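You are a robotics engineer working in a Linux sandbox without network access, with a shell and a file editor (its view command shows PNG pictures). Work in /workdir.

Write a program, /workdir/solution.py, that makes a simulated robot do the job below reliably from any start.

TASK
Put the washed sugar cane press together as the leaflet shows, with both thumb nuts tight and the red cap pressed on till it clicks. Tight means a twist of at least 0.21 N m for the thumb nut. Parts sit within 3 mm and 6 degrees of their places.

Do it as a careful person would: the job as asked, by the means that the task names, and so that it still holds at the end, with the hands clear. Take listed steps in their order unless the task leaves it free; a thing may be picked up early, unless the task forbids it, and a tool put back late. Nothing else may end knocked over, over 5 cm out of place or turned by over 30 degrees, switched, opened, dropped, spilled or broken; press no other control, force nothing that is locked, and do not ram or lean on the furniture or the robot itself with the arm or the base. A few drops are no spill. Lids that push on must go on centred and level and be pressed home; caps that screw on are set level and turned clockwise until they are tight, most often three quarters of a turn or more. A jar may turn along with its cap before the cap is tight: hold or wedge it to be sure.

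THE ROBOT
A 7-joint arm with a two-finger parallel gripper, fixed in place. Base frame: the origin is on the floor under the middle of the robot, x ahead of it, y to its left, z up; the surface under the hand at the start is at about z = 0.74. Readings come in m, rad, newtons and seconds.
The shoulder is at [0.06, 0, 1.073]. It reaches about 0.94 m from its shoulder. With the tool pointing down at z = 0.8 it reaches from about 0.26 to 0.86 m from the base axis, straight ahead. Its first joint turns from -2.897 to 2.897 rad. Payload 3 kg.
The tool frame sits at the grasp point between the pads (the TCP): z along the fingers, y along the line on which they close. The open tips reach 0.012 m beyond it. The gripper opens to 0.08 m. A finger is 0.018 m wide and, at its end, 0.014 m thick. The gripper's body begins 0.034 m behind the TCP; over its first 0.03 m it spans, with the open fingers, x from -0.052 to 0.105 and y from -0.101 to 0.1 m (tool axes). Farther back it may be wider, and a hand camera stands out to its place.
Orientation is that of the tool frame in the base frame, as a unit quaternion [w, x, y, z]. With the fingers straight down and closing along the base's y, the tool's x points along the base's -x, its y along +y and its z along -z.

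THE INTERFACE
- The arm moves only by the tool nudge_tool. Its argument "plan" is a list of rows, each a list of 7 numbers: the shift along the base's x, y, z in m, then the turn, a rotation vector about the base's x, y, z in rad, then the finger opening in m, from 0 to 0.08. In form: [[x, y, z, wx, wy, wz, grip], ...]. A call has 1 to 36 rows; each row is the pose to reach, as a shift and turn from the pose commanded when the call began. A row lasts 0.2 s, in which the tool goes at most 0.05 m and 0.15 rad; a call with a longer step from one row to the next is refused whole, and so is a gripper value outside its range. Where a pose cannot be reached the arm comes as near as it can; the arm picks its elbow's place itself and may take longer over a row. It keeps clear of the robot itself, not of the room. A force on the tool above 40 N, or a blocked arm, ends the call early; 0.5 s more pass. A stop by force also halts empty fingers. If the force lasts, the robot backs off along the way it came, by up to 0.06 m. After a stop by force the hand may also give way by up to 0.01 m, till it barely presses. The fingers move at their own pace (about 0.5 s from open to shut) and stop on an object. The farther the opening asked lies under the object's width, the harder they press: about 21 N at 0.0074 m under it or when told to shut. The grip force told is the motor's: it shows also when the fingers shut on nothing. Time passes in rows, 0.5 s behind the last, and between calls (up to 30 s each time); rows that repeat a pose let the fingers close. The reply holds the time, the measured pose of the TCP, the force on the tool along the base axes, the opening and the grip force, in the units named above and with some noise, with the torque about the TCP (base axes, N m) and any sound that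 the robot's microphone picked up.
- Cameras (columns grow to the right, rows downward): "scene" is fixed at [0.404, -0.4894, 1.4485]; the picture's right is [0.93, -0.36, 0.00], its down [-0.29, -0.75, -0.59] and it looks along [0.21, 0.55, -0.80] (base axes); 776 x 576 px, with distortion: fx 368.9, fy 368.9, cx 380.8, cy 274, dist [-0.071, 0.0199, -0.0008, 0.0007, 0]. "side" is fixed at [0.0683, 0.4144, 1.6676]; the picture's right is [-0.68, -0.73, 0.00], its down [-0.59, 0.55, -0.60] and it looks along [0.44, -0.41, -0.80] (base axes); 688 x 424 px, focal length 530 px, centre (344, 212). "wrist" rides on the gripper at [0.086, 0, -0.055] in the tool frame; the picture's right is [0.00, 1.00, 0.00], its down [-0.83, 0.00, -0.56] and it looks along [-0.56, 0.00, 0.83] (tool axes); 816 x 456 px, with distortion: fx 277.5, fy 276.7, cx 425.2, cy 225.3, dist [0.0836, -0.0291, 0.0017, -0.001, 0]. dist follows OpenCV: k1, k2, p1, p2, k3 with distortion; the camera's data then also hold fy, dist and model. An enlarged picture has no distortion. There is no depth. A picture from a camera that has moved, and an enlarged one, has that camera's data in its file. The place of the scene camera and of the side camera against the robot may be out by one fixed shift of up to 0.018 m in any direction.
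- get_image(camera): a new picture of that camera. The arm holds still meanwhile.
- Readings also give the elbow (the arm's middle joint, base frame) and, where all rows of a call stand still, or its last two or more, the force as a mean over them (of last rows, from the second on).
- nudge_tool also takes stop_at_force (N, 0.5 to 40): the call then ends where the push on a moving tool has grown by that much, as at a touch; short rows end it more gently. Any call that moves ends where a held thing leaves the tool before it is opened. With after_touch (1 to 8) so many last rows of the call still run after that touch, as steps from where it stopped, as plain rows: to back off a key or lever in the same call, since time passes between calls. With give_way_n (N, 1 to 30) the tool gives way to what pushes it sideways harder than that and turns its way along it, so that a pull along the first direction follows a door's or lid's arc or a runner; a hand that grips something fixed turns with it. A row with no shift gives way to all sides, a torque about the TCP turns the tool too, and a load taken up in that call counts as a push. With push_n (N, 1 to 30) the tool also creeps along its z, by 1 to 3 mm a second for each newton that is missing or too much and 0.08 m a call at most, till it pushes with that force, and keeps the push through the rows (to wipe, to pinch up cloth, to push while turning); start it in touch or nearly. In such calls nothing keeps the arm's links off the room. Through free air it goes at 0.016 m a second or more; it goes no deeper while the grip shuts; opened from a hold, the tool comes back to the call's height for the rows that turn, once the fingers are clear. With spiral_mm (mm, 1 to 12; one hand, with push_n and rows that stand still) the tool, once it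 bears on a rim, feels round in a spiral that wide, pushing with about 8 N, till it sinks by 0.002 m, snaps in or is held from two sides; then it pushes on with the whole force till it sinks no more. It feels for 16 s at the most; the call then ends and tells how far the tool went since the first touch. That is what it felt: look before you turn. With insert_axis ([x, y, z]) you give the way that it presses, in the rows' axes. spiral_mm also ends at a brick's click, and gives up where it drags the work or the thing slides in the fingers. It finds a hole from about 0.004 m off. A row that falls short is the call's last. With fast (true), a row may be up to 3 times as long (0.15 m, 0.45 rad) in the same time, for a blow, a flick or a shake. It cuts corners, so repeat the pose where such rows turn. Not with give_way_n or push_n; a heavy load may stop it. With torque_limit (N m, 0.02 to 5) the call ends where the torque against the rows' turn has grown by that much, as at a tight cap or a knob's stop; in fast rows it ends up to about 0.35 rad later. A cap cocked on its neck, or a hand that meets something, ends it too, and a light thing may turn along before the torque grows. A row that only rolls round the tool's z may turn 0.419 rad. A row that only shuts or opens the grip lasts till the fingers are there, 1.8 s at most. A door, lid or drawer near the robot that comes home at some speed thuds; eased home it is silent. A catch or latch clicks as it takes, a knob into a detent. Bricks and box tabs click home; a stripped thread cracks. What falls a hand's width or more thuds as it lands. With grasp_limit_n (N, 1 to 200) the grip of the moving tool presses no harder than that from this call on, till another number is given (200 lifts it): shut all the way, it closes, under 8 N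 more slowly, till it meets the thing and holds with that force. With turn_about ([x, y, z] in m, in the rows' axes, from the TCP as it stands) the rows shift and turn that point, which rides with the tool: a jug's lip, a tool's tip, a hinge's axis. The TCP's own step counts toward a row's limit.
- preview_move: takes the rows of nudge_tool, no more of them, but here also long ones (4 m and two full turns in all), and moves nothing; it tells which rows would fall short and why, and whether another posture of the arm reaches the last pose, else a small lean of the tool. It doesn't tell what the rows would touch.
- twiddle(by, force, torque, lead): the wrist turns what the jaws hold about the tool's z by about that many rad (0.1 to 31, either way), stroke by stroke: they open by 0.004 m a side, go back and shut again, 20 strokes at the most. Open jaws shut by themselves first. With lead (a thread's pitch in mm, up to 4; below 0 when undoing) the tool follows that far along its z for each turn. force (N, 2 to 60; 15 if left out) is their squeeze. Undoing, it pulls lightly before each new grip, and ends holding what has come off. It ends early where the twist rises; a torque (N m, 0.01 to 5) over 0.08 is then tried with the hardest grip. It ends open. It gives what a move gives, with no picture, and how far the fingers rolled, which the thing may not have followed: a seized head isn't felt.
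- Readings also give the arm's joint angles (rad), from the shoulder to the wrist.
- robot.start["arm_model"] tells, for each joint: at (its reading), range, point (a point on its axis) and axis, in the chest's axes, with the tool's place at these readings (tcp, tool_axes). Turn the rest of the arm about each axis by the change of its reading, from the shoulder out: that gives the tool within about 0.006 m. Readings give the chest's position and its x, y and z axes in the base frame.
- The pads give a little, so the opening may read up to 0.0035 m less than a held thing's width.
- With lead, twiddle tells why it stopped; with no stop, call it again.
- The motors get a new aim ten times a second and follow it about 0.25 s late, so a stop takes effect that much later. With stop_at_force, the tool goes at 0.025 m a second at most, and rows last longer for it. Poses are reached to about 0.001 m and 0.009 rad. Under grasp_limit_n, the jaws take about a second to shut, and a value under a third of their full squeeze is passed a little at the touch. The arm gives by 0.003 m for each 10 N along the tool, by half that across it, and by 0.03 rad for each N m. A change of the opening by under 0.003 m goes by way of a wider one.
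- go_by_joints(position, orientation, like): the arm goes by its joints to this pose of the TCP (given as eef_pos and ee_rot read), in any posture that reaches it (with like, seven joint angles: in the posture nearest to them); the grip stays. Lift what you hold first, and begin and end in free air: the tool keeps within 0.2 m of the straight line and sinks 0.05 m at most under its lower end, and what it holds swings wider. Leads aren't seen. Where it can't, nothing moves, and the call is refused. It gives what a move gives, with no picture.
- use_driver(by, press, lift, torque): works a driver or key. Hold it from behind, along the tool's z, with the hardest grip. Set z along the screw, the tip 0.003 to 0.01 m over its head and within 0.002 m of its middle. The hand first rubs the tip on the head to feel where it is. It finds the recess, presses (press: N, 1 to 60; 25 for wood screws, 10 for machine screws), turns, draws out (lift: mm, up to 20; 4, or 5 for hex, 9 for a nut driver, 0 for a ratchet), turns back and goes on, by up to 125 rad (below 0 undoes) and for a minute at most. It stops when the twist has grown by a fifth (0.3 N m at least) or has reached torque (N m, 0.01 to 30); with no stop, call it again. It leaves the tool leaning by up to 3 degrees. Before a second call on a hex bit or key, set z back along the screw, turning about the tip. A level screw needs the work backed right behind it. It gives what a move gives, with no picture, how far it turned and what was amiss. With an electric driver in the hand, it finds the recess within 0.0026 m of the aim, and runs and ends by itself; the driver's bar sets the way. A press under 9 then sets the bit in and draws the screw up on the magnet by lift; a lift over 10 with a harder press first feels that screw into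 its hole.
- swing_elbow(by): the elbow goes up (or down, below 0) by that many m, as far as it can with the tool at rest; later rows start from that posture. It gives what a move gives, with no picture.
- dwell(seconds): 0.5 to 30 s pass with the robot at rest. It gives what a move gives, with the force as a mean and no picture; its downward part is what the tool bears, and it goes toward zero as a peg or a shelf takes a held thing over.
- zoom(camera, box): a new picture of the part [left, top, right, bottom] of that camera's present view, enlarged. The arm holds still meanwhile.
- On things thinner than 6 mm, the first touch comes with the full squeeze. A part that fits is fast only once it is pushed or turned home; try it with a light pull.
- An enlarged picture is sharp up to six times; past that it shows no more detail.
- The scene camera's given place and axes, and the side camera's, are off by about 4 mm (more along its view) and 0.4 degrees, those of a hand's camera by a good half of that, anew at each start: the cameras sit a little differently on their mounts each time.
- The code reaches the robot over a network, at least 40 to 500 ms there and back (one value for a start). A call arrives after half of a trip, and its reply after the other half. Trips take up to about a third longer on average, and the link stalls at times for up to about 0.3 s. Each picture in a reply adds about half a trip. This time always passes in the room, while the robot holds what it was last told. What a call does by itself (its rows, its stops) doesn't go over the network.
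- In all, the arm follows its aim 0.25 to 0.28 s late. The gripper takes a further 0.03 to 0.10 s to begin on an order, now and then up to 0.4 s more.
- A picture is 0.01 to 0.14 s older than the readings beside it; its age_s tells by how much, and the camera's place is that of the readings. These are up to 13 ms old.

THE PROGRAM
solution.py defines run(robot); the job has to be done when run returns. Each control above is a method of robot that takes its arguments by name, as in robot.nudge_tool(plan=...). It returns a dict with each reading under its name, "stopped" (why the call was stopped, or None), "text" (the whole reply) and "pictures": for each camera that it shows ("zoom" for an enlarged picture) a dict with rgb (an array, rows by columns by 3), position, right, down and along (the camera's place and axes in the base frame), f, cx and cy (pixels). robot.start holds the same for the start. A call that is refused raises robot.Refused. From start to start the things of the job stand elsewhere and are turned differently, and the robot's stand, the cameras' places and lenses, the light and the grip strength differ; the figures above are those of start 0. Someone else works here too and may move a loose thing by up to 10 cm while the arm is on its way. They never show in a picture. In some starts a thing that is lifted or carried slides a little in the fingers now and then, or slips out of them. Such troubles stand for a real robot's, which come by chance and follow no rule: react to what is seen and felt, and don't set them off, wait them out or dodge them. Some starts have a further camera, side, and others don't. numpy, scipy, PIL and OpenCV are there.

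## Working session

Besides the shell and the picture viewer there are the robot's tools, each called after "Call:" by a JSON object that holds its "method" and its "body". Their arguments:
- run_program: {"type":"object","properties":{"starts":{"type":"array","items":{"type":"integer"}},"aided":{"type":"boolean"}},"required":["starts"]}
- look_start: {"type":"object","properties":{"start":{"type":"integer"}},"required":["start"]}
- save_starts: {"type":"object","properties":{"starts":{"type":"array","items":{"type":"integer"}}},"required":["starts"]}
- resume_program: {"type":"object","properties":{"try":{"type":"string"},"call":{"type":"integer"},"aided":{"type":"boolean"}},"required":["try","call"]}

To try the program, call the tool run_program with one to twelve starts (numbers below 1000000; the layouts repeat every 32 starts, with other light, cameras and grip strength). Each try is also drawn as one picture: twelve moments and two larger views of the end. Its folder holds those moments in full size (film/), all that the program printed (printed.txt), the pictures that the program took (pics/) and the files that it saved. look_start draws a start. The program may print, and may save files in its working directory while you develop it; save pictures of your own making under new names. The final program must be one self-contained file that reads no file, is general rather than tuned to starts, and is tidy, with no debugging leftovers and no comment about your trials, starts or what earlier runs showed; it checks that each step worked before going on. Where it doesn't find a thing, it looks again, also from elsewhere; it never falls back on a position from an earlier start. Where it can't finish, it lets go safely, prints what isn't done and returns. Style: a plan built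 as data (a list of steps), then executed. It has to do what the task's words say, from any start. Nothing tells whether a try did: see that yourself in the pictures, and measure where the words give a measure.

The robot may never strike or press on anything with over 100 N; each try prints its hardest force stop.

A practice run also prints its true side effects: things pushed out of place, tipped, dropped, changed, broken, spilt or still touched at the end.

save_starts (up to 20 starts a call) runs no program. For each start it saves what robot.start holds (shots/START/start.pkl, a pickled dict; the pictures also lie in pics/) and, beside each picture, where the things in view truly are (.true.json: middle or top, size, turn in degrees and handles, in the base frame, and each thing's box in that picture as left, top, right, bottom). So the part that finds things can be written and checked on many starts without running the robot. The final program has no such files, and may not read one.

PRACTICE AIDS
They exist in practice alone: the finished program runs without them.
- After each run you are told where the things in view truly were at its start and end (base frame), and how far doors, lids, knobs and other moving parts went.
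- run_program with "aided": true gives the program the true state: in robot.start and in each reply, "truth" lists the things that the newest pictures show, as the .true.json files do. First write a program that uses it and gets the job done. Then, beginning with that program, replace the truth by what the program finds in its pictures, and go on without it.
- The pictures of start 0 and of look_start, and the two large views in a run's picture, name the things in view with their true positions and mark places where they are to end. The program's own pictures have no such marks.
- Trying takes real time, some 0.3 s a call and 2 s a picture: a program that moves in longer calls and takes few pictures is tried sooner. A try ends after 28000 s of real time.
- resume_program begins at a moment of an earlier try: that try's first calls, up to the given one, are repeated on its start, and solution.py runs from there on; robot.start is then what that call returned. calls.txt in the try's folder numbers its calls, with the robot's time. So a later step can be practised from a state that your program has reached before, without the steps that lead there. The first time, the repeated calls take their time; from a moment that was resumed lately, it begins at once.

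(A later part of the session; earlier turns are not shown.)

```bash
cd /workdir && cat src/p5_plan.py
```

```text
# ---------------------------------------------------------------- planning motions

CRUISE = 146.0    # the grasp point's height at which empty fingers pass over all loose parts
MARGIN = 18.0     # kept round the hand and its load on the way
LEEWAY = 10.0     # by which the arm is taken to be stouter than it is
STEEPEST = 52 * DEG
LEANS = (*range(-45, 50, 5), *range(50, 311, 10))    # of the hand against a part's axis, in degrees
ON_SIDE = (90, -90, 102, -102)
AS_IT_LIES = None
FLAT_TOPPED = ("bushing", "nut", "gear", "cap")


@dataclass
class Grip:
    tool: np.ndarray          # the tool's pose in the part's frame
    width: float              # 0 for shut fingers that only push
    opening: float
    cost: float = 0.0


@dataclass
class Move:
    thing: Thing
    grip: Grip
    place: np.ndarray = None  # where the thing is to be left; None if it is kept for its seat


def hover(tool):
    return above(tool, max(CRUISE - tool[2, 3], 60))


def clears_table(tool, opening):
    return tilt(tool @ DOWN) < STEEPEST and lowest(fingers(opening), tool) > 1 and lowest(PALM, tool) > 4


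@cache
def holds(kind, straight):
    """The ways to have a part between the pads; if straight, only those along its axis."""
    shape, found = SHAPES[kind], []
    for lean, spin in product((0,) if straight else LEANS, shape.spins):
        axes = turn(z=spin * DEG) @ turn(y=-lean * DEG) @ DOWN
        for (index, (x, y, z, width)), back in product(enumerate(shape.stations), (0,) if straight else (0, 3, 6, 9)):
            tool = shift(x, y, z) @ axes @ shift(z=-back)
            aside, _, depth, _ = inv(tool) @ (x, y, np.clip(z, 4, shape.height - 4), 1)
            if z == shape.stations[0][2] if straight else abs(aside) < 8.5 and depth < 11.8:
                cost = (y / 22) ** 2 + 0.2 * index + (0 if straight else 0.15 * back + (depth / 8) ** 2)
                found.append(Grip(tool, width, width, cost))
    if shape.round and shape.height < 30 and not straight:
        for spin, side, back in product(shape.spins, (90, -90), (0, 5, 10, 14)):
            tool = upright(0, 0, spin * DEG, shape.height / 2) @ turn(x=side * DEG) @ shift(z=-back)
            found.append(Grip(tool, shape.height, shape.height, 0.2 * back))
    return found


def leavings(thing, grip, opening, tilts):
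    """The poses in which a grip can leave a thing on the table, tilted so about the closing line."""
    for angle in tilts:
        if angle is AS_IT_LIES:
            rest = pose(axes=thing.place[:3, :3])
        elif abs(grip[2, 1]) < 0.5:
            rest = turn(y=angle * DEG) @ turn(z=90 * DEG - heading(grip[:3, 1]))
        else:
            continue
        rest = above(rest, -lowest(thing.shape.solids, rest))
        rest = above(rest, 0 if angle == 0 else np.clip(1.5 - lowest(fingers(opening), rest @ grip), 0, 4))
        if clears_table(rest @ grip, opening):
            yield rest


def limbs(tool):
    """Balls along the wrist, the forearm and the link on their left: middles and radii.

    These swing round the tool's axis, and the less foreseeably the less the wrist is bent.
    """
    axis, middle = tool[:3, 2], wrist(tool)
    head = tool[:3, 3] - 207 * axis
    along, length = unit(middle - SHOULDER), min(norm(middle - SHOULDER), 719)
    part = (327 ** 2 - 393 ** 2 + length ** 2) / (2 * length)
    elbow = SHOULDER + part * along + np.sqrt(max(327 ** 2 - part ** 2, 0)) * unit((0, 0, 1) - along * along[2])
    ahead, left = unit(head - middle), unit(np.cross(head - middle, axis))
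    forearm = turn(*12 * DEG * turn(z=azimuth(tool))[:3, 1])[:3, :3] @ unit(middle - elbow)
    spread = np.interp(forearm @ ahead, (-0.25, 0.25, 0.8), (150, 28, 15)) * DEG
    swings = np.arctan2(forearm @ left, max(forearm @ ahead, 0.1)) + spread * np.linspace(-1, 1, 5)[:, None]
    middles = head - 88 * (np.cos(swings) * ahead + np.sin(swings) * left)
    hubs = middles + 80 * (np.cos(swings) * left - np.sin(swings) * ahead)
    balls = [[head], *np.linspace(middles, elbow, 8), *np.linspace(hubs, (middles + elbow) / 2, 4)]
    return np.vstack(balls), np.repeat((62, 46), (41, 20))


class Room:
    """The things that the hand has to keep clear of, and the poses at which it has come to grief."""

    def __init__(self, things, shunned=(), least=1.5):
        self.things, self.shunned = things, shunned
        self.least = least    # the least clearance at which a grip is tried; below 0 as a last resort
        self.cloud = np.vstack([thing.cloud for thing in things])
        self.tree = KDTree(self.cloud[::3])

    @property
    def loose(self):
        return [thing for thing in self.things if thing.shape.stations and not thing.fixed]

    def without(self, *things):
        return Room([other for other in self.things if other not in things], self.shunned, self.least)

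    def near(self, solids, place):
        """How near these solids, set at a place, come to any thing, up to 30 mm."""
        x, y, z = carry(inv(place), self.cloud[self.cloud[:, 2] > lowest(solids, place) - 30]).T
        nearest = 30.0
        for solid in solids:
            close = ((z > solid[5] - nearest) & (z < solid[6] + nearest)
                     & (abs(x - solid[0]) < solid[2] + solid[4] + nearest)
                     & (abs(y - solid[1]) < solid[3] + solid[4] + nearest))
            nearest = outside(solid, np.column_stack([x[close], y[close], z[close]])).min(initial=nearest)
            if nearest < -1:
                break
        return nearest

    def inset(self, shape, place):
        """How far a thing at that place keeps from the table's edges."""
        press = next(thing for thing in self.things if thing.kind == "press")
        return -outside(slab(*BENCH, -999, 999), carry(inv(press.place) @ place, shape.cloud)).max()

    def clearance(self, tool, opening):
        balls, radii = limbs(tool)
        arm = np.min(np.minimum(self.tree.query(balls, distance_upper_bound=100)[0], balls[:, 2]) - radii)
        return min(self.near(PALM + fingers(opening), tool), arm + LEEWAY * (self.least < 0))

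    def admits(self, tool, opening):
        """The clearance of a hand that comes straight down to a pose; below 0 if it cannot."""
        if not clears_table(tool, opening) or not all(reachable(above(tool, up)) for up in (0, 60, 120)) \
                or any(apart(tool, bad) < 12 and norm(turn_between(tool, bad)) < 12 * DEG for bad in self.shunned):
            return -1.0
        room = 30.0
        while room > min(self.least, 0) and tool[2, 3] < 215:
            here = self.clearance(tool, opening)
            room, tool = min(room, here), above(tool, max(here, 6))
        return room

    def squeeze(self, clearance):
        """A cost that grows as a clearance shrinks to the least one."""
        return 1 / (clearance + 1.5 - self.least)

    def raised(self, tool, opening, load=None, floor=0.0):
        """The pose, lifted until the hand and its load are clear. load is (shape, pose in the tool)."""
        while tool[2, 3] < 450:
            room = min(self.clearance(tool, opening), lowest(PALM + fingers(opening), tool) + 6)
            if load:
                solids, place = load[0].solids, tool @ load[1]
                room = min(room, self.near(solids, place), lowest(solids, place) + 6)
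            if (lack := max(MARGIN - room, floor - tool[2, 3])) <= 0:
                break
            tool = above(tool, max(lack, 6))
        return tool

    def route(self, start, end, opening, load=None, floor=0.0):
        """Poses from start to end that rise no more than needed."""
        path = [self.raised(tool, opening, load, floor) for tool in (start, *between(start, end))]
        heights, steps = np.array([tool[2, 3] for tool in path]), np.arange(len(path))
        heights = (heights - 22 * np.maximum(abs(steps - steps[:, None]) - 1, 0)).max(axis=1)
        path = [within_reach(above(tool, height - tool[2, 3])) for tool, height in zip(path, heights)]
        return [path[0], *path, path[-1], end, end]

    def grips(self, thing, straight, serves, enough):
        """The ways to grip a thing where it lies, the best first."""
        choices, others, itself, found = [], self.without(thing), Room([thing]), []
        for hold in holds(thing.kind, straight):
            tool = thing.place @ hold.tool
            slant, askew = np.arccos(np.clip(-tool[2, 2], -1, 1)), abs(tool[2, 1])
            if slant < STEEPEST and askew < 0.45 and clears_table(tool, hold.width) and reachable(tool):
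                choices.append((hold.cost + slant / (15 * DEG) + 8 * askew + awkward(tool), tool, hold))
        for cost, tool, hold in sorted(choices, key=lambda choice: choice[0]):
            if sum(each.cost < cost + 1.5 for each in found) >= enough:
                break
            if not serves(hold.tool) or others.near(PALM, tool) < 1.5 \
                    or itself.near(PALM + fingers(hold.width + 4), tool) < 0.5:
                continue
            for play in (18, 8, 5):
                opening = min(hold.width + play, 80)
                if (room := others.admits(tool, opening)) > self.least \
                        and all(itself.near(fingers(opening), above(tool, up)) > 1 for up in (0, 10, 20)):
                    found.append(Grip(hold.tool, hold.width, opening, cost + 14 * self.squeeze(room) + 10 / play))
        return sorted(found, key=lambda grip: grip.cost)

    def best_place(self, places, grip, opening):
        """Of the places for a part, the one that a hand with this grip serves best."""
        def cost(place):
            return awkward(place @ grip) + 20 / max(self.admits(place @ grip, opening) + 1, 0.1)
        return min(places, key=cost)

    def parking(self, thing, grip, rest, spots, suits):
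        """A free place on the table where a thing can be left by this grip and that suits the next one."""
        others = self.without(thing)
        size = norm(carry(rest, thing.shape.cloud)[:, :2], axis=1).max()
        free = np.min([other.distance(spots + (0, 0, z)) for other in others.things for z in (5, 50)], axis=0) - size
        costs = norm(spots - thing.place[:3, 3], axis=1) + 6 * np.maximum(45 - free, 0)
        for index in [index for index in np.argsort(costs) if free[index] > -0.4 * size][:200:5]:
            places = [upright(*spots[index][:2], yaw) @ rest for yaw in np.arange(0, 360, 20) * DEG]
            places.sort(key=lambda place: awkward(place @ grip.tool))
            places = (place for place in places[:12] if others.inset(thing.shape, place) > 35
                      and others.near(thing.shape.solids, place) > 14
                      and others.admits(place @ grip.tool, grip.opening) > 8)
            for place in islice(places, 0, 6, 2):
                if suits(*others.beside(thing, come_to_rest(thing.shape, place))):
                    return place
        return None

    def beside(self, thing, place):
        """This room with such a thing at a place, and that thing."""
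        moved = Thing(thing.kind, place)
        return Room([*self.things, moved], self.shunned, self.least), moved


def direct(room, thing, seats, enough=3):
    """The grips along a thing's axis that also serve one of the seats, if any are given."""
    return room.grips(thing, True, lambda grip: not seats or any(reachable(seat @ grip) for seat in seats), enough)


def regrips(room, thing, tilts, enough=4):
    """The grips by which a thing can be left on the table at one of these tilts."""
    return room.grips(thing, False, lambda grip: any(True for _ in leavings(thing, grip, 40, tilts)), enough)


def stages(thing):
    """The tilts at which a thing may be left on its way to standing, the nearest to that first."""
    found = [sorted({0, thing.shape.steady, -thing.shape.steady}, key=abs)]
    if tilt(thing.place) > 30 * DEG:
        found += [ON_SIDE] * thing.shape.round + [(AS_IT_LIES,)]
    return found


def detour(room, thing, seats, spots):
    """A move that stands a thing where it can be gripped along its axis, or that lays it ready for that."""
    earlier = []
    for tilts in stages(thing):
        def suits(*moved):
            return regrips(*moved, earlier, 1) if earlier else direct(*moved, seats, 1)

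        for grip in regrips(room, thing, tilts)[:4]:
            for rest in islice(leavings(thing, grip.tool, grip.opening, tilts), 1):
                if (place := room.parking(thing, grip, rest, spots, suits)) is not None:
                    return Move(thing, grip, place)
        earlier += tilts
    return None


def grippable(room, thing):
    return bool(direct(room, thing, [], 1) or regrips(room, thing, [*chain(*stages(thing))], 1))


def pushes(thing):
    """Where shut fingers can push a thing from behind: the tool's pose, the way and a cost."""
    cloud = thing.cloud
    along = heading(thing.place[:3, 0 if abs(thing.place[2, 2]) > 0.7 else 2])
    any_way = thing.shape.round and abs(thing.place[2, 2]) > 0.7
    floor = cloud[:, 2].min()
    heights = [4] if floor < 5 else [FLOOR + up for up in (4, 9, 18) if floor < FLOOR + up < cloud[:, 2].max() - 2]
    for quarter, askew in product(range(4), (0, 30, -30) if any_way else (0, 5, -5)):
        angle = along + (90 * quarter + askew) * DEG
        way = turn(z=angle)[:3, 0]
        behind = thing.middle + (((cloud - thing.middle) @ way).min() - 18) * way
        for side, lean, height in product((90, -90), range(-45, 46, 5), heights):
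            tool = upright(*behind[:2], angle + side * DEG) @ turn(y=lean * DEG) @ DOWN
            yield above(tool, height - lowest(fingers(0), tool)), way, 0 if any_way else abs(askew) / 3


def drags(thing):
    """The same for fingers that bear on a flat thing's top and take it along."""
    flat = thing.kind in FLAT_TOPPED and abs(thing.place[2, 2]) > 0.99
    for spin, lean in product(range(0, 360, 15), range(-40, 41, 10)) if flat else ():
        tool = (upright(*thing.middle[:2], spin * DEG, thing.cloud[:, 2].max()) @ turn(y=lean * DEG) @ DOWN
                @ shift(9 * np.sign(lean), 0, -12))
        for angle in range(0, 360, 30):
            yield tool, turn(z=angle * DEG)[:3, 0], abs(lean) / 10


def shove(room, thing):
    """A move that slides a thing with shut fingers to where it can be gripped."""
    others, moves, tried = room.without(thing), [], set()
    inset = min(room.inset(thing.shape, thing.place) - 5, 35)
    for tool, way, cost in chain(drags(thing), pushes(thing)):
        least = others.admits(tool, 0)
        for far in range(15, 261, 15) if least > room.least else ():
            place = pose(far * way) @ thing.place
            least = min(least, others.near(thing.shape.solids, above(place, 3)) + 1.5)
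            if least < room.least or room.inset(thing.shape, place) < inset \
                    or (least := min(least, others.admits(pose(far * way) @ tool, 0))) < room.least:
                break
            if far > 25 or room.least < 0:
                moves.append((far // 60, cost + 40 * room.squeeze(least) + awkward(tool) - far / 15, tool, place))
            if far > 1.5 * thing.shape.size + 50:
                break
    for _, cost, tool, place in sorted(moves, key=lambda move: move[:2]):
        short = pose(-0.15 * (place - thing.place)[:3, 3]) @ place
        if place.tobytes() not in tried and grippable(*others.beside(thing, short)):
            return Move(thing, Grip(inv(thing.place) @ tool, 0, 0, cost), place)
        tried.add(place.tobytes())
    return None


def make_way(room, thing, spots):
    """A move that takes a loose part out of the way of the hand."""
    neighbours = [other for other in room.without(thing).loose if other.distance(thing.cloud).min() < 110]
    if neighbours and grippable(room.without(*neighbours), thing):
        neighbours.sort(key=lambda other: (not grippable(room.without(other), thing),
                                           other.distance(thing.cloud).min()))
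        for other in neighbours:
            if move := detour(room, other, [], spots[thing.distance(spots) > 115 + 2 * other.shape.size]):
                return move
    return None


def look_ahead(room, thing, seat, spots):
    """A move that takes a loose part from where this thing, once in its seat, would hem it in."""
    seated = Thing(thing.kind, seat)
    later = Room([seated, *(other for other in room.things if other.fixed)], least=5)

    def aside(points):
        return seated.distance(points * (1, 1, 0) + (0, 0, seat[2, 3] + 4))

    for other in room.without(thing).loose if seated.cloud[:, 2].max() > 125 else ():
        if aside(other.cloud).min() < 110 and not direct(later, other, [], 1):
            if move := (detour(room, other, [], spots[aside(spots) > 190])
                        or not grippable(later, other) and shove(room, other)):
                return move
    return None


def next_move(room, thing, seats, spots):
    """What to do next to get a thing into a grip that serves one of its seats."""
    if move := look_ahead(room, thing, seats[0], spots):
        return move
    for grip in direct(room, thing, seats):
        return Move(thing, grip)
    tight = Room(room.things, room.shunned, -0.5)
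    if move := (detour(room, thing, seats, spots) or make_way(room, thing, spots) or shove(room, thing)
                or detour(tight, thing, seats, spots) or shove(tight, thing) or make_way(tight, thing, spots)):
        return move
    raise Trouble(f"the hand finds no way to grip the {thing.kind}")
```

```bash
cd /workdir && sed -n 1,330p src/p6_job.py
```

```text
# ---------------------------------------------------------------- the job

@dataclass
class Step:
    kind: str
    at: tuple                 # where the part's axis stands in the press
    entry: float              # the height of its foot when it first meets the press
    foot: float               # the height of its foot when it is home
    action: str = "set_in"
    phase: float = 0.0        # its turn against the press, in degrees
    every: float = 10.0       # the turn after which it fits again
    corner: float = 0.0       # where its hexagon has a corner


PLAN = [
    Step("strainer", DRAIN, 51, 41),
    Step("bushing", FRONT, 56, 42),
    Step("bushing", LEFT, 56, 42),
    Step("bushing", RIGHT, 56, 42),
    Step("short roller", LEFT, 64, 46),
    Step("short roller", RIGHT, 64, 46),
    Step("long roller", FRONT, 64, 46),
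    Step("plate", (0, 0), 171, 121, every=360),
    Step("nut", POSTS[0], 142.5, 133, "screw_on"),
    Step("nut", POSTS[1], 142.5, 133, "screw_on"),
    Step("gear", FRONT, 171, 133, "key_on", phase=0, every=60),
    Step("gear", LEFT, 153, 133, "key_on", phase=21, every=30),
    Step("gear", RIGHT, 153, 133, "key_on", phase=9, every=30),
    Step("crank", FRONT, 171, 147, "key_on", phase=210, every=360, corner=30),
    Step("cap", FRONT, 171, 162, "press_on"),
]
FURNISHINGS = ("carton", "leaflet", "holder")
NUT_TORQUES = (0.28, 0.28, 0.28, 0.28, 0.25, 0.25, 0.23)    # N m, lower where the fingers slip on the nut
ATTEMPTS = 12


def sits(kind, place, seat):
    """Whether a part at this place counts as being in the seat."""
    askew = abs(wrap(heading(place[:3, 0]) - heading(seat[:3, 0]))) if SHAPES[kind].period > 1 else 0
    return norm((place - seat)[:3, 3]) < 4 and tilt(place) < 5 * DEG and askew < 5 * DEG


class Job:
    def __init__(self, robot):
        self.arm = Arm(robot)
        self.troubles = (Trouble, robot.Refused)
        self.press = None
        self.things = []
        self.surveys = 0
        self.strays = set()       # the kinds of which one got out of hand and may lie anywhere, any way up
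        self.falls = []           # things that slipped, each set on the table under where it did
        self.ghosts = []          # things that were seen from afar, but not from near by
        self.shunned = []         # tool poses at which taking or leaving a thing has failed
        self.held = None          # the thing in the fingers
        self.hold = np.eye(4)     # the tool's pose in that thing's frame
        self.width = 0.0          # the gap of the fingers on it

    # ------------------------------------------------------------ moving

    @property
    def room(self):
        return Room([thing for thing in self.things if thing is not self.held], self.shunned)

    @property
    def load(self):
        """The pose of the held thing."""
        return self.arm.tool @ inv(self.hold)

    def move(self, poses, opening=None, retreat=False, **options):
        """Go through poses, minding the held thing and the arm. Gives the reason for a stop."""
        stopped = self.arm.follow(poses, opening, **options)
        if self.held and (self.arm.gap < self.width - 4 or "left the tool" in str(stopped)):
            lost, lost.place, self.held = self.held, come_to_rest(self.held.shape, self.load), None
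            self.things.remove(lost)
            self.falls.append(lost)
            self.strays.add(lost.kind)
            raise Trouble(f"the {lost.kind} slipped out of the fingers")
        if "leant on" in self.arm.reply["text"] and not retreat:
            raise Trouble("the arm touched something")
        return stopped

    def travel(self, tool, opening=None, floor=CRUISE):
        arm = self.arm
        for _ in range(3):
            if self.held:
                path = self.room.route(arm.aim, tool, arm.gap, (self.held.shape, inv(self.hold)))
            else:
                arm.unwind()
                path = self.room.route(arm.aim, tool, max(arm.gap, opening or 0), floor=floor)
            stopped = self.move(path, opening)
            if not stopped:
                return
            if stopped != SHORT:
                break
            if arm.winding > 1.2:
                arm.unwind()
        raise Trouble(f"the arm was held up on its way ({stopped})")

    def feel_down(self, depth, force, step=1.5):
        """Lower the tool until it meets something; tells if it did."""
        rows = [above(self.arm.aim, -down) for down in np.linspace(0, depth, int(abs(depth) / step) + 2)[1:]]
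        return bool(self.move(rows, stop_at_force=force))

    def rise(self):
        return self.move([within_reach(above(self.arm.aim, max(30, 210 - self.arm.aim[2, 3])))], retreat=True)

    def go_to_look(self, tools, floor=CRUISE):
        """Take the empty hand to the first of these poses that it reaches, or as near as it can get."""
        tool = self.room.raised(next(filter(reachable, tools), within_reach(tools[-1])), 80, floor=floor)
        try:
            self.travel(within_reach(tool), 80, floor)
        except Trouble:
            self.rise()

    # ------------------------------------------------------------ looking

    def find_press(self):
        """Find the press, and with it the camera's true place on the hand."""
        arm = self.arm
        views = [View(picture) for picture in arm.reply["pictures"].values()]
        for bearing in (0, 35, 70, -35, -70, None):
            mark, place = max(map(spot_press, views), key=lambda fit: fit[0])
            log('press', mark, ps(place))  #D
            if mark > 0.5 and self.measure_press(place):
                return
            if bearing is not None:
                target = SHOULDER * (1, 1, 0) + 560 * turn(z=bearing * DEG)[:3, 0]
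                self.move([within_reach(above(arm.aim, max(350 - arm.aim[2, 3], 0)))])
                self.move(between(arm.aim, viewpoint(target, bearing * DEG, 22 * DEG, 450)), 80)
                views = [arm.picture(), arm.picture("scene")]
        raise Trouble("the press is nowhere to be seen")

    def measure_press(self, place):
        self.press = Thing("press", place, fixed=True)
        self.things = [self.press]
        bed, views = carry(place, ring(70, 55, -25)[:, :3]), []
        for roll, slant, distance in ((-80, 22, 320), (-80, 26, 185), (10, 26, 185), (55, 14, 330),
                                      (100, 26, 185), (190, 26, 185)):
            tool = viewpoint(bed.mean(axis=0), azimuth(place) + roll * DEG, slant * DEG, distance)
            self.travel(within_reach(tool), 80, floor=CRUISE if views else 280)
            views.append(self.arm.zoom(bed, 15))
        self.press.place, fix, support = calibrate(place, views)
        if support > 0.45:
            self.arm.fix = fix
        return support > 0.45

    @property
    def known(self):
        return [thing for thing in self.things if thing.fixed or thing.measured]

    def missing(self):
        """How many things of each kind are neither in their seats nor measured."""
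        return Counter([*FURNISHINGS, *(step.kind for step in PLAN)]) - Counter(thing.kind for thing in self.known)

    def survey(self):
        """Look the whole table over afresh, each time from other places."""
        frame, views = self.press.place, []
        askew, aside = ((0, 0), (25, 50), (-25, -50))[self.surveys % 3]
        self.surveys += 1
        for x, y in (*((-130, y) for y in (-390, -130, 130, 390)), *((80, y) for y in (390, 130, -130, -390))):
            target = carry(frame, np.array([[x, y + aside, 0.0]]))[0]
            self.go_to_look([viewpoint(target, heading(frame[:3, 0]) + askew * DEG, slant * DEG, 400)
                             for slant in (10, 18, 26, 34, 42, 50, 10)], floor=280)
            views.append(self.arm.picture())
        self.things = self.known + Chart(frame, BENCH, views).search(self.missing(), self.known + self.ghosts)
        trace_survey(self, views)  #D

    def look_round(self, points, distance, border):
        """Enlarged pictures of these points from three sides."""
        middle, views = (points.min(axis=0) + points.max(axis=0)) / 2, []
        for side in (-60, 30, 120) if self.surveys % 2 else (90, 0, -70):
            self.go_to_look([viewpoint(middle, azimuth(pose(middle)) + share * side * DEG, slant * DEG, distance)
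                             for share, slant in ((1, 24), (0.7, 32), (0.5, 40), (0.3, 50), (0.3, 35))])
            views.append(self.arm.zoom(points, border))
        return views

    def search_press(self):
        """The stray parts that seem to have fallen on the press or against it."""
        strays, found = [kind for kind in self.missing() if kind in self.strays], []
        if strays:
            views = self.look_round(np.vstack([thing.cloud for thing in self.things if thing.fixed]), 300, 30)
        for stray in strays:
            bounds = np.add(TRAY, max(30, 0.6 * SHAPES[stray].size) * np.array([-1, 1, -1, 1]))
            chart = Chart(self.press.place, bounds, views)
            for _ in range(self.missing()[stray]):
                if not (thing := self.spot(chart, stray, self.known + self.ghosts + found)):
                    break
                found.append(thing)
        return found

    def take_stock(self):
        """Find the loose things afresh. One that seems to be on the press counts if the table lacks it."""
        for thing in self.things:
            thing.measured &= thing.kind not in self.strays
        suspects = self.search_press()
        self.survey()
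        rivals = [thing for thing in self.room.loose if any(thing.kind == each.kind for each in suspects)]
        self.things += suspects
        for thing in rivals:
            with suppress(Trouble):
                self.examine(thing)
        for thing in suspects:
            if thing.kind in self.missing() and all(norm(other.middle - thing.middle) > 9 for other in self.known):
                thing.measured = True
            else:
                self.things.remove(thing)

    def neighbours(self, thing):
        return [other for other in self.things if other is not thing and apart(other.place, thing.place) < 200]

    def lookalikes(self, kind):
        """A kind, and those that may be mistaken for it."""
        family = next(family for family in FAMILIES if kind in family)
        return [other for other in family if other == kind or other in self.missing()]

    def true_kind(self, kind, place, views):
        """The kind of a fitted thing, with a second look at a roller's tip, where alone the two differ."""
        def support(other):
            return refine(TIPS[other], place, views, (0.7, 0.7, 0.7, 0, 0, 0), (1, 0.7, 0.5, 0.4))[1]
        if kind not in TIPS:
            return kind
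        return max(self.lookalikes(kind), key=lambda other: support(other) + 0.1 * (other == kind))

    def spot(self, chart, kind, others):
        """Such a part, or one that looks like it, where a chart shows it best; None if it shows none."""
        mark, thing = max((chart.hunt(each, others) for each in self.lookalikes(kind)), key=lambda fit: fit[0])
        if mark < SHAPES[kind].least:
            return None
        return Thing(self.true_kind(thing.kind, thing.place, chart.views), thing.place)

    def chart_round(self, thing, reach):
        """A chart of the table within reach of a thing's middle, from three sides."""
        x, y, _ = carry(inv(self.press.place), thing.middle[None])[0]
        return Chart(self.press.place, (x - reach, x + reach, y - reach, y + reach),
                     self.look_round(thing.cloud, 138 + reach + 0.75 * thing.shape.size, reach))

    def examine(self, thing):
        """Measure a loose thing from three sides, whichever way up it lies, and make sure of its kind."""
        others = [other for other in self.neighbours(thing) if other.fixed or norm(other.middle - thing.middle) > 30]
        found = self.spot(self.chart_round(thing, 22 + thing.shape.size / 4), thing.kind, others)
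        if not found:
            self.things.remove(thing)
            self.ghosts.append(thing)
            raise Trouble(f"the {thing.kind} is not where it was seen")
        expected, thing.kind, thing.place, thing.measured = thing.kind, found.kind, found.place, True
        if thing.kind != expected:
            raise Trouble(f"what looked like a {expected} is a {thing.kind}")

    def search_falls(self, kind):
        """If the table lacks such a part, look where one slipped: it may have come to lie on something."""
        falls = [fall for fall in self.falls if fall.kind == kind]
        for thing in self.room.loose if falls else ():
            if thing.kind == kind and not thing.measured:
                with suppress(Trouble):
                    self.examine(thing)
        for fall in reversed(falls):
            if kind in self.missing() and (found := self.spot(self.chart_round(fall, 90), kind, self.things)):
                found.measured = True
                self.things.append(found)

    def inspect(self, thing):
        """Measure a loose thing from where the hand is, and from all round if that leaves a doubt."""
        start = thing.place
        view = self.arm.zoom(thing.cloud, 14)
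        pivot = upright(*thing.middle[:2], heading(start[:3, 1]))
        if tilt(start) > 60 * DEG or thing.shape.period > 1:
            yaws = np.concatenate([span(12.5, 2.5), span(12.5, 2.5) + 180])
        else:
            yaws = span(30 if thing.shape.period else 0, 2.5)
        places = grid_of(start, pivot, span(11, 1.2), span(11, 1.2), turns=[turn(z=yaw * DEG) for yaw in yaws])
        fits = {kind: best_fit(SHAPES[kind], places, [view], 1.2, (3, 3, 0, 0, 0, 0.1 * (len(yaws) > 1)),
                               inv(start) @ pivot, screens_of(self.neighbours(thing)))
                for kind in self.lookalikes(thing.kind)}
        place, support = fits[thing.kind]
        trace_fit('inspect', view, thing.shape, start, place, support)  #D
        log('   rivals', *['%s %.2f' % (k, f[1]) for k, f in fits.items()])  #D
        if support > max(0.62, *(rival - 0.05 for _, rival in fits.values())) \
                and self.true_kind(thing.kind, place, [view]) == thing.kind:
            thing.place, thing.measured = place, True
        else:
            self.examine(thing)

    def measure_hold(self, twins=()):
        """Find out how the held thing has moved in the fingers; tells if it could."""
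        arm, shape = self.arm, self.held.shape
        view = arm.zoom(carry(self.load, shape.core), 10)
        tool = view.reported @ inv(MOUNT)
        screens, spin, fits = [(tool, fingers(arm.gap))], 0.03 * bool(shape.period), []
        for step in (1.0, 2.0):
            for start in (tool @ inv(self.hold) @ twin for twin in (np.eye(4), *twins)):
                places = grid_of(start, tool, span(6 * step, step), (0,), span(9 * step, step),
                                 [turn(y=lean * DEG) for lean in span(12 * step, 2)])
                fits.append((start, *best_fit(shape, places, [view], step, (3, 0.3, 2, 0.005, 0.06, spin),
                                              inv(start) @ tool, screens)))
            start, place, support = max(fits, key=lambda fit: fit[2])
            if support > 0.68:
                break
        log('   twins', *[fit[2] for fit in fits])  #D
        trace_fit('hold', view, shape, start, place, support, tool)  #D
        if support < shape.least:
            return False
        sideways, _, along = tool[:3, :3].T @ (place - start)[:3, 3]
        if np.ptp(shape.core, axis=0).max() < 70 and abs(sideways) < 3.5 \
                and norm(turn_between(start, place)[:2]) < 3 * DEG:
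            # One picture tells a small thing's distance less well than the grasp does.
            slid = pose((along + 0.67 * sideways) * tool[:3, 2]) @ start
            place = refine(shape, slid, [view], (0, 0, 2, 0, 0, spin), (1, 0.7, 0.5), tool, screens)[0]
            log('   kept', tool[:3, :3].T @ (place - start)[:3, 3])  #D
        self.hold = inv(place) @ tool
        return True

    def measure_shaft(self, step):
        """The heading of a corner of the hexagon on a roller's shaft."""
        shape = SHAPES["long shaft" if step.at == FRONT else "short shaft"]
        start = self.press.place @ upright(*step.at, z=46)
        top, fits = carry(start, shape.cloud), []
        screens = screens_of(thing for thing in self.things if thing.fixed and thing.kind == "gear")
        places = grid_of(start, start, span(1.5, 0.5), span(1.5, 0.5), span(1, 1),
                         [turn(z=yaw * DEG) for yaw in span(30, 3)])
        for facing in (0, 70, -70):
            self.go_to_look([viewpoint(top.mean(axis=0), azimuth(start) + facing * DEG, 26 * DEG, 110)])
            view = self.arm.zoom(top, 5)
            fits.append(best_fit(shape, places, [view], 0.5, (1, 1, 1, 0, 0, 0.1), screens=screens))
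            trace_fit('shaft', view, shape, start, *fits[-1])  #D
            if fits[-1][1] > 0.6:
                break
        return heading(max(fits, key=lambda fit: fit[1])[0][:3, 0])
```

```bash
cd /workdir && sed -n 330,642p src/p6_job.py
```

```text
    def check(self, thing, seat):
        """Look if a part that was let go sits in its seat."""
        shape = thing.shape
        view = self.arm.zoom(carry(seat, shape.core), 10)
        yaws = span({"gear": 30, "crank": 12}.get(thing.kind, 0), 3)
        places = grid_of(seat, seat, span(1, 1), span(1, 1), np.arange(-3, 26), [turn(z=yaw * DEG) for yaw in yaws])
        place, support = best_fit(shape, places, [view], 1.0, (0.3, 0.3, 3, 0.02, 0.02, 0.1 * bool(shape.period)),
                                  screens=screens_of(self.neighbours(thing)))
        trace_fit('check', view, shape, seat, place, support, self.press.place)  #D
        if support < 0.5 or not sits(thing.kind, place, seat):
            raise Trouble(f"the {thing.kind} does not sit in its place")
        thing.place = place

    # ------------------------------------------------------------ taking and leaving

    def reach_down(self, thing, grip):
        """Lower the fingers beside a thing."""
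        arm, tool = self.arm, thing.place @ grip.tool
        thing.measured = False
        over = above(tool, thing.cloud[:, 2].max() - lowest(fingers(grip.opening), tool) + 4)
        self.move(between(arm.aim, above(tool, arm.aim[2, 3] - tool[2, 3])), grip.opening)
        if self.move([over, over], stop_at_force=8) not in (None, SHORT):
            raise Trouble(f"the hand met something over the {thing.kind}")
        arm.settle(tool, 0.8)
        if self.feel_down(arm.tool[2, 3] - tool[2, 3], 6, step=4) and arm.tool[2, 3] > tool[2, 3] + 2.5:
            raise Trouble(f"the fingers met something on their way down to the {thing.kind}")

    def pick(self, thing, grip):
        arm = self.arm
        self.reach_down(thing, grip)
        arm.grip(0)
        if abs(arm.gap + 0.5 - grip.width) > 3:
            if arm.gap > 3:
                self.strays.add(thing.kind)
            arm.grip(grip.opening)
            raise Trouble(f"the fingers did not close on the {thing.kind}")
        self.held, self.width, self.hold = thing, arm.gap, inv(thing.place) @ arm.tool
        closing = self.hold[:3, 1]
        self.hold[:3, 3] -= closing * (closing @ (self.hold - grip.tool)[:3, 3])

    def push(self, thing, grip, place):
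        arm, way = self.arm, (place - thing.place)[:3, 3]
        self.reach_down(thing, grip)
        start, on_top = arm.tool, lowest(fingers(0), arm.tool) > thing.middle[2] + 2
        path = [pose(share * way) @ arm.aim for share in np.linspace(0, 1, int(norm(way) / 3) + 2)]
        if on_top:
            self.move(path[:1] * 3 + path, push_n=4.5, insert_axis=[0, 0, -1])
        else:
            self.move(path, stop_at_force=15)
            self.move([pose(-5 * unit(way)) @ arm.aim])
        thing.place = pose((arm.tool - start)[:3, 3] * (1, 1, 0) - unit(way)) @ thing.place
        self.rise()

    def let_go(self, play=8):
        arm = self.arm
        self.held.place, self.held = self.load, None
        self.move([arm.aim] * 2, self.width + 1.5 + play, retreat=True)
        self.move([above(arm.aim, 5), above(arm.aim, 15), above(arm.aim, 35)], retreat=True)

    def park(self, place):
        """Leave the held thing on the table."""
        thing = self.held
        self.travel(above(place, 45) @ self.hold)
        if not (sure := self.measure_hold()):
            self.strays.add(thing.kind)
        self.move([above(place, 42) @ self.hold] * 2)
        if not self.feel_down(36, 5, step=5):
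            self.feel_down(14 if sure else 50, 3, step=1)
        elif sure and self.load[2, 3] > place[2, 3] + 14:
            raise Trouble(f"something lies where the {thing.kind} was to be left")
        self.let_go(12)
        thing.place = come_to_rest(thing.shape, thing.place)

    @property
    def spots(self):
        """Places on the table that may serve to leave a part at."""
        x, y = np.meshgrid(np.arange(-210, 170, 20.0), np.arange(-500, 501, 20.0))
        spots = carry(self.press.place, np.column_stack([x.ravel(), y.ravel(), 0 * x.ravel()]))
        for tool in self.shunned:
            spots = spots[norm(spots[:, :2] - tool[:2, 3], axis=1) > 70]
        return spots[abs(norm((spots - SHOULDER)[:, :2], axis=1) - 550) < 150]

    def choose(self, kind, seats):
        """The loose part to use next: one that lies on the press, else the easiest to take."""
        loose = [thing for thing in self.things if thing.kind == kind and not thing.fixed]
        if not loose:
            self.strays.add(kind)
            self.ghosts = []
            raise Trouble(f"no {kind} was found")
        return min(loose, key=lambda thing: (thing.cloud[:, 2].min() < 25, not direct(self.room, thing, seats, 1),
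                                             apart(thing.place, self.press.place)))

    def fetch(self, wanted, seats):
        """Get a part into the fingers by a grip that serves its seat."""
        for _ in range(16):
            if wanted.kind in self.strays and not wanted.measured:
                self.examine(wanted)
            move = next_move(self.room, wanted, seats, self.spots)
            thing, grip, place = move.thing, move.grip, move.place
            log(' grip', thing.kind, ts(thing.place @ grip.tool), grip.tool[:3, 3], grip.opening, grip.cost, place is not None and ps(place))  #D
            tool = thing.place @ grip.tool
            way = inv(self.arm.aim) @ hover(tool)
            if norm(way[:3, 3]) > 6 or norm(turn_between(np.eye(4), way)) > 6 * DEG:
                self.travel(hover(tool), grip.opening)
            if not thing.measured:
                self.inspect(thing)
                continue
            with self.risking(tool):
                if grip.width:
                    self.pick(thing, grip)
                else:
                    self.push(thing, grip, place)
            if place is None:
                return
            if grip.width:
                with self.risking(place @ grip.tool):
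                    self.park(place)
        raise Trouble(f"the {wanted.kind} could not be brought into a good grip")

    @contextmanager
    def risking(self, tool):
        """A tool pose stays shunned if the work at it ends in trouble."""
        self.shunned.append(tool)
        yield
        self.shunned.pop()

    # ------------------------------------------------------------ seating parts

    def poise(self, step, seats, shaft):
        """Bring the held part exactly over the seat that suits the hand, in line with the shaft; gives the seat."""
        arm, room, thing, height = self.arm, self.room, self.held, step.entry - step.foot + 3
        seat = room.best_place(seats, self.hold, self.width + 8)
        self.travel(room.raised(above(seat, height + 10) @ self.hold, arm.gap, (thing.shape, inv(self.hold))))
        sure = self.measure_hold(thing.shape.twins)
        seats = [seat for seat in seats if norm(turn_between(self.load, seat)) < 36 * DEG]
        if not (sure and seats):
            raise Trouble(f"the {thing.kind} does not sit in the fingers as it should")
        seat = min(seats, key=lambda seat: norm(turn_between(self.load, seat)))
        askew = 0.0 if shaft is None else wrap(shaft + step.corner * DEG - heading(seat[:3, 0]), 60 * DEG)
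        log(' askew', np.degrees(askew))  #D
        tool = above(seat, height) @ turn(z=askew) @ self.hold
        self.move([above(tool, max(arm.aim[2, 3] - tool[2, 3] - 8, 3))] * 2)
        if self.feel_down(arm.aim[2, 3] - tool[2, 3], 10, step=5):
            raise Trouble(f"the {thing.kind} met something over its seat")
        arm.settle(tool, 0.5, inv(self.hold))
        return seat

    def swivel(self, angle, lift=0.0):
        """Turn the held thing about its own axis."""
        place = above(self.arm.aim, lift) @ inv(self.hold)
        shares = [*np.linspace(0, 1, int(abs(angle) / 0.06) + 2), 1]
        self.move([place @ turn(z=angle * share) @ self.hold for share in shares])

    def sink(self, goal, beyond, swivels=(), feel_round=True):
        """Lower the held thing's foot to a height, feeling for the way in where it catches."""
        for angle in (0, *swivels):
            if angle:
                self.swivel(angle * DEG, lift=1.5)
            self.feel_down(max(self.load[2, 3] - goal + beyond, 0), 8)
            for _ in range(2 * feel_round):
                if self.load[2, 3] > goal + 2.5:
                    self.move([self.arm.aim] * 3, push_n=10, spiral_mm=3.5)
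            if self.load[2, 3] > goal + 3.5 and not angle:
                self.measure_hold()
            log(' height', self.load[2, 3], goal)  #D
            if self.load[2, 3] < goal + 3.5:
                return
        raise Trouble(f"the {self.held.kind} did not go in")

    def set_in(self, step, seat):
        self.sink(step.foot, 3, swivels=(0.7, -1.4))
        self.let_go()

    def start_nut(self, step):
        """Lower the held nut until the tip of the stud is in its bore."""
        fresh = self.load[2, 3] > step.entry + 1
        self.feel_down(max(self.load[2, 3] - step.foot, 1), 5, step=1)
        for _ in range(2):
            if self.load[2, 3] > step.entry - 1.2:
                self.move([self.arm.aim] * 3, push_n=6, spiral_mm=3)
        log(' height', self.load[2, 3], step.foot)  #D
        if fresh and not step.foot + 4 < self.load[2, 3] < step.entry - 0.4:
            raise Trouble("the nut does not take to the thread")

    def screw_on(self, step, seat):
        self.start_nut(step)
        arm, nut = self.arm, self.held
        roll = arm.reply["joint angles"][6]
        nut.place, self.held = seat, None
        for spell, torque in enumerate(NUT_TORQUES):
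            arm.call("twiddle", by=31, force=15, torque=torque, lead=1.25)
            arm.aim, arm.opening = arm.tool, arm.gap
            if arm.gap < self.width - 4:
                if arm.gap > 3:
                    self.held, self.width, arm.opening = nut, arm.gap, 0.0
                raise Trouble("the nut came off its stud")
            if tight := "torque asked for" in arm.reply["text"]:
                break
            if spell > 1 and arm.tool[2, 3] > step.foot + 17:
                self.feel_down(arm.tool[2, 3] - step.foot - 15, 5)
        back = roll - arm.reply["joint angles"][6]
        self.move([above(arm.aim, 15), above(arm.aim, 35)])
        self.move([arm.aim @ turn(z=back * share) for share in np.linspace(0, 1, 9)[1:]])
        if not tight:
            raise Trouble("the nut did not come tight")

    def key_on(self, step, seat):
        """Slip a part on its hexagon, turn it with the roller to where it belongs, and lower it home."""
        keyed = 148 if step.kind == "gear" else 152
        self.sink(keyed - 0.7, -0.7, swivels=(8, -16, 24, -32))
        if self.load[2, 3] > step.foot + 2 or step.kind == "crank":
            for play in (3.5, -3.5, 0):
                self.swivel(wrap(heading(seat[:3, 0]) + play * DEG - heading(self.load[:3, 0])), lift=0.1)
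            self.sink(step.foot, 3, swivels=(10, -20, 25), feel_round=step.kind == "crank")
        self.let_go(6)

    def press_on(self, step, seat):
        arm = self.arm
        arm.sounds = ""
        self.sink(step.foot + 1.5, 2)
        for force in (22, 34):
            if not arm.heard_click:
                self.feel_down(3 + 0.4 * force, force, step=1)
        log(' height', self.load[2, 3], step.foot)  #D
        if not arm.heard_click:
            raise Trouble("the cap did not click")
        self.move([arm.tool])
        self.let_go()

    def carry_out(self, step):
        seats = [self.press.place @ upright(*step.at, (step.phase + yaw) * DEG, step.foot)
                 for yaw in np.arange(0, 360, step.every)]
        thing = self.choose(step.kind, seats)
        if thing.measured and any(sits(step.kind, thing.place, seat) for seat in seats) \
                and {"screw_on": False, "press_on": self.arm.heard_click}.get(step.action, True):
            thing.fixed = True
            return
        shaft = self.measure_shaft(step) if step.action == "key_on" else None
        self.fetch(thing, seats)
        try:
            if apart(self.load, seats[0]) < 2.5 and tilt(self.load) < 5 * DEG and self.load[2, 3] < step.entry + 1:
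                seat = min(seats, key=lambda seat: norm(turn_between(self.load, seat)))
            else:
                seat = self.poise(step, seats, shaft)
            getattr(self, step.action)(step, seat)
            self.check(thing, seat)
        except Trouble:
            self.strays.add(step.kind)
            raise
        thing.fixed = True

    # ------------------------------------------------------------ mending what went wrong

    def put_down(self):
        """Come up, and leave what the fingers hold on the table."""
        if self.rise() not in (None, SHORT) and self.held:
            self.strays.add(self.held.kind)
            self.let_go()
        if thing := self.held:
            thing.place = self.load
            grip, steady = Grip(self.hold, self.width, min(self.width + 14, 80)), thing.shape.steady
            for rest in leavings(thing, self.hold, grip.opening, (0, steady, -steady, AS_IT_LIES, *ON_SIDE)):
                if (place := self.room.parking(thing, grip, rest, self.spots, lambda *moved: True)) is not None:
                    with self.risking(place @ self.hold):
                        return self.park(place)
            raise Trouble(f"there is no place to leave the {thing.kind}")

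    def do(self, step):
        self.ghosts, self.shunned = [], []
        for thing in self.things:
            thing.measured = False
        for attempt in range(ATTEMPTS):
            try:
                if attempt:
                    self.put_down()
                    self.take_stock()
                if attempt > 1:
                    self.search_falls(step.kind)
                return self.carry_out(step)
            except self.troubles as trouble:
                print(f"{step.kind}: {trouble}")
                log('TROUBLE', trouble)  #D
                trace_scene(self)  #D
        raise Trouble(f"the {step.kind} could not be fitted")

    def withdraw(self):
        """Leave the hand empty and clear of everything."""
        with suppress(*self.troubles):
            self.put_down()
        with suppress(*self.troubles):
            if self.held:
                self.feel_down(self.load[2, 3] + 20, 4, step=4)
                self.let_go()
        with suppress(*self.troubles):
            self.rise()


def run(robot):
    job, steps = Job(robot), list(PLAN)
    resume(job)  #D
    try:
        job.find_press()
        job.survey()
        while steps:
            skip(job, steps[0])  #D
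            job.do(steps[0])
            del steps[0]
        print("The press is put together.")
    except job.troubles as trouble:
        print(f"Giving up: {trouble}. Not done: {', '.join(step.kind for step in steps)}.")
    finally:
        job.withdraw()
```

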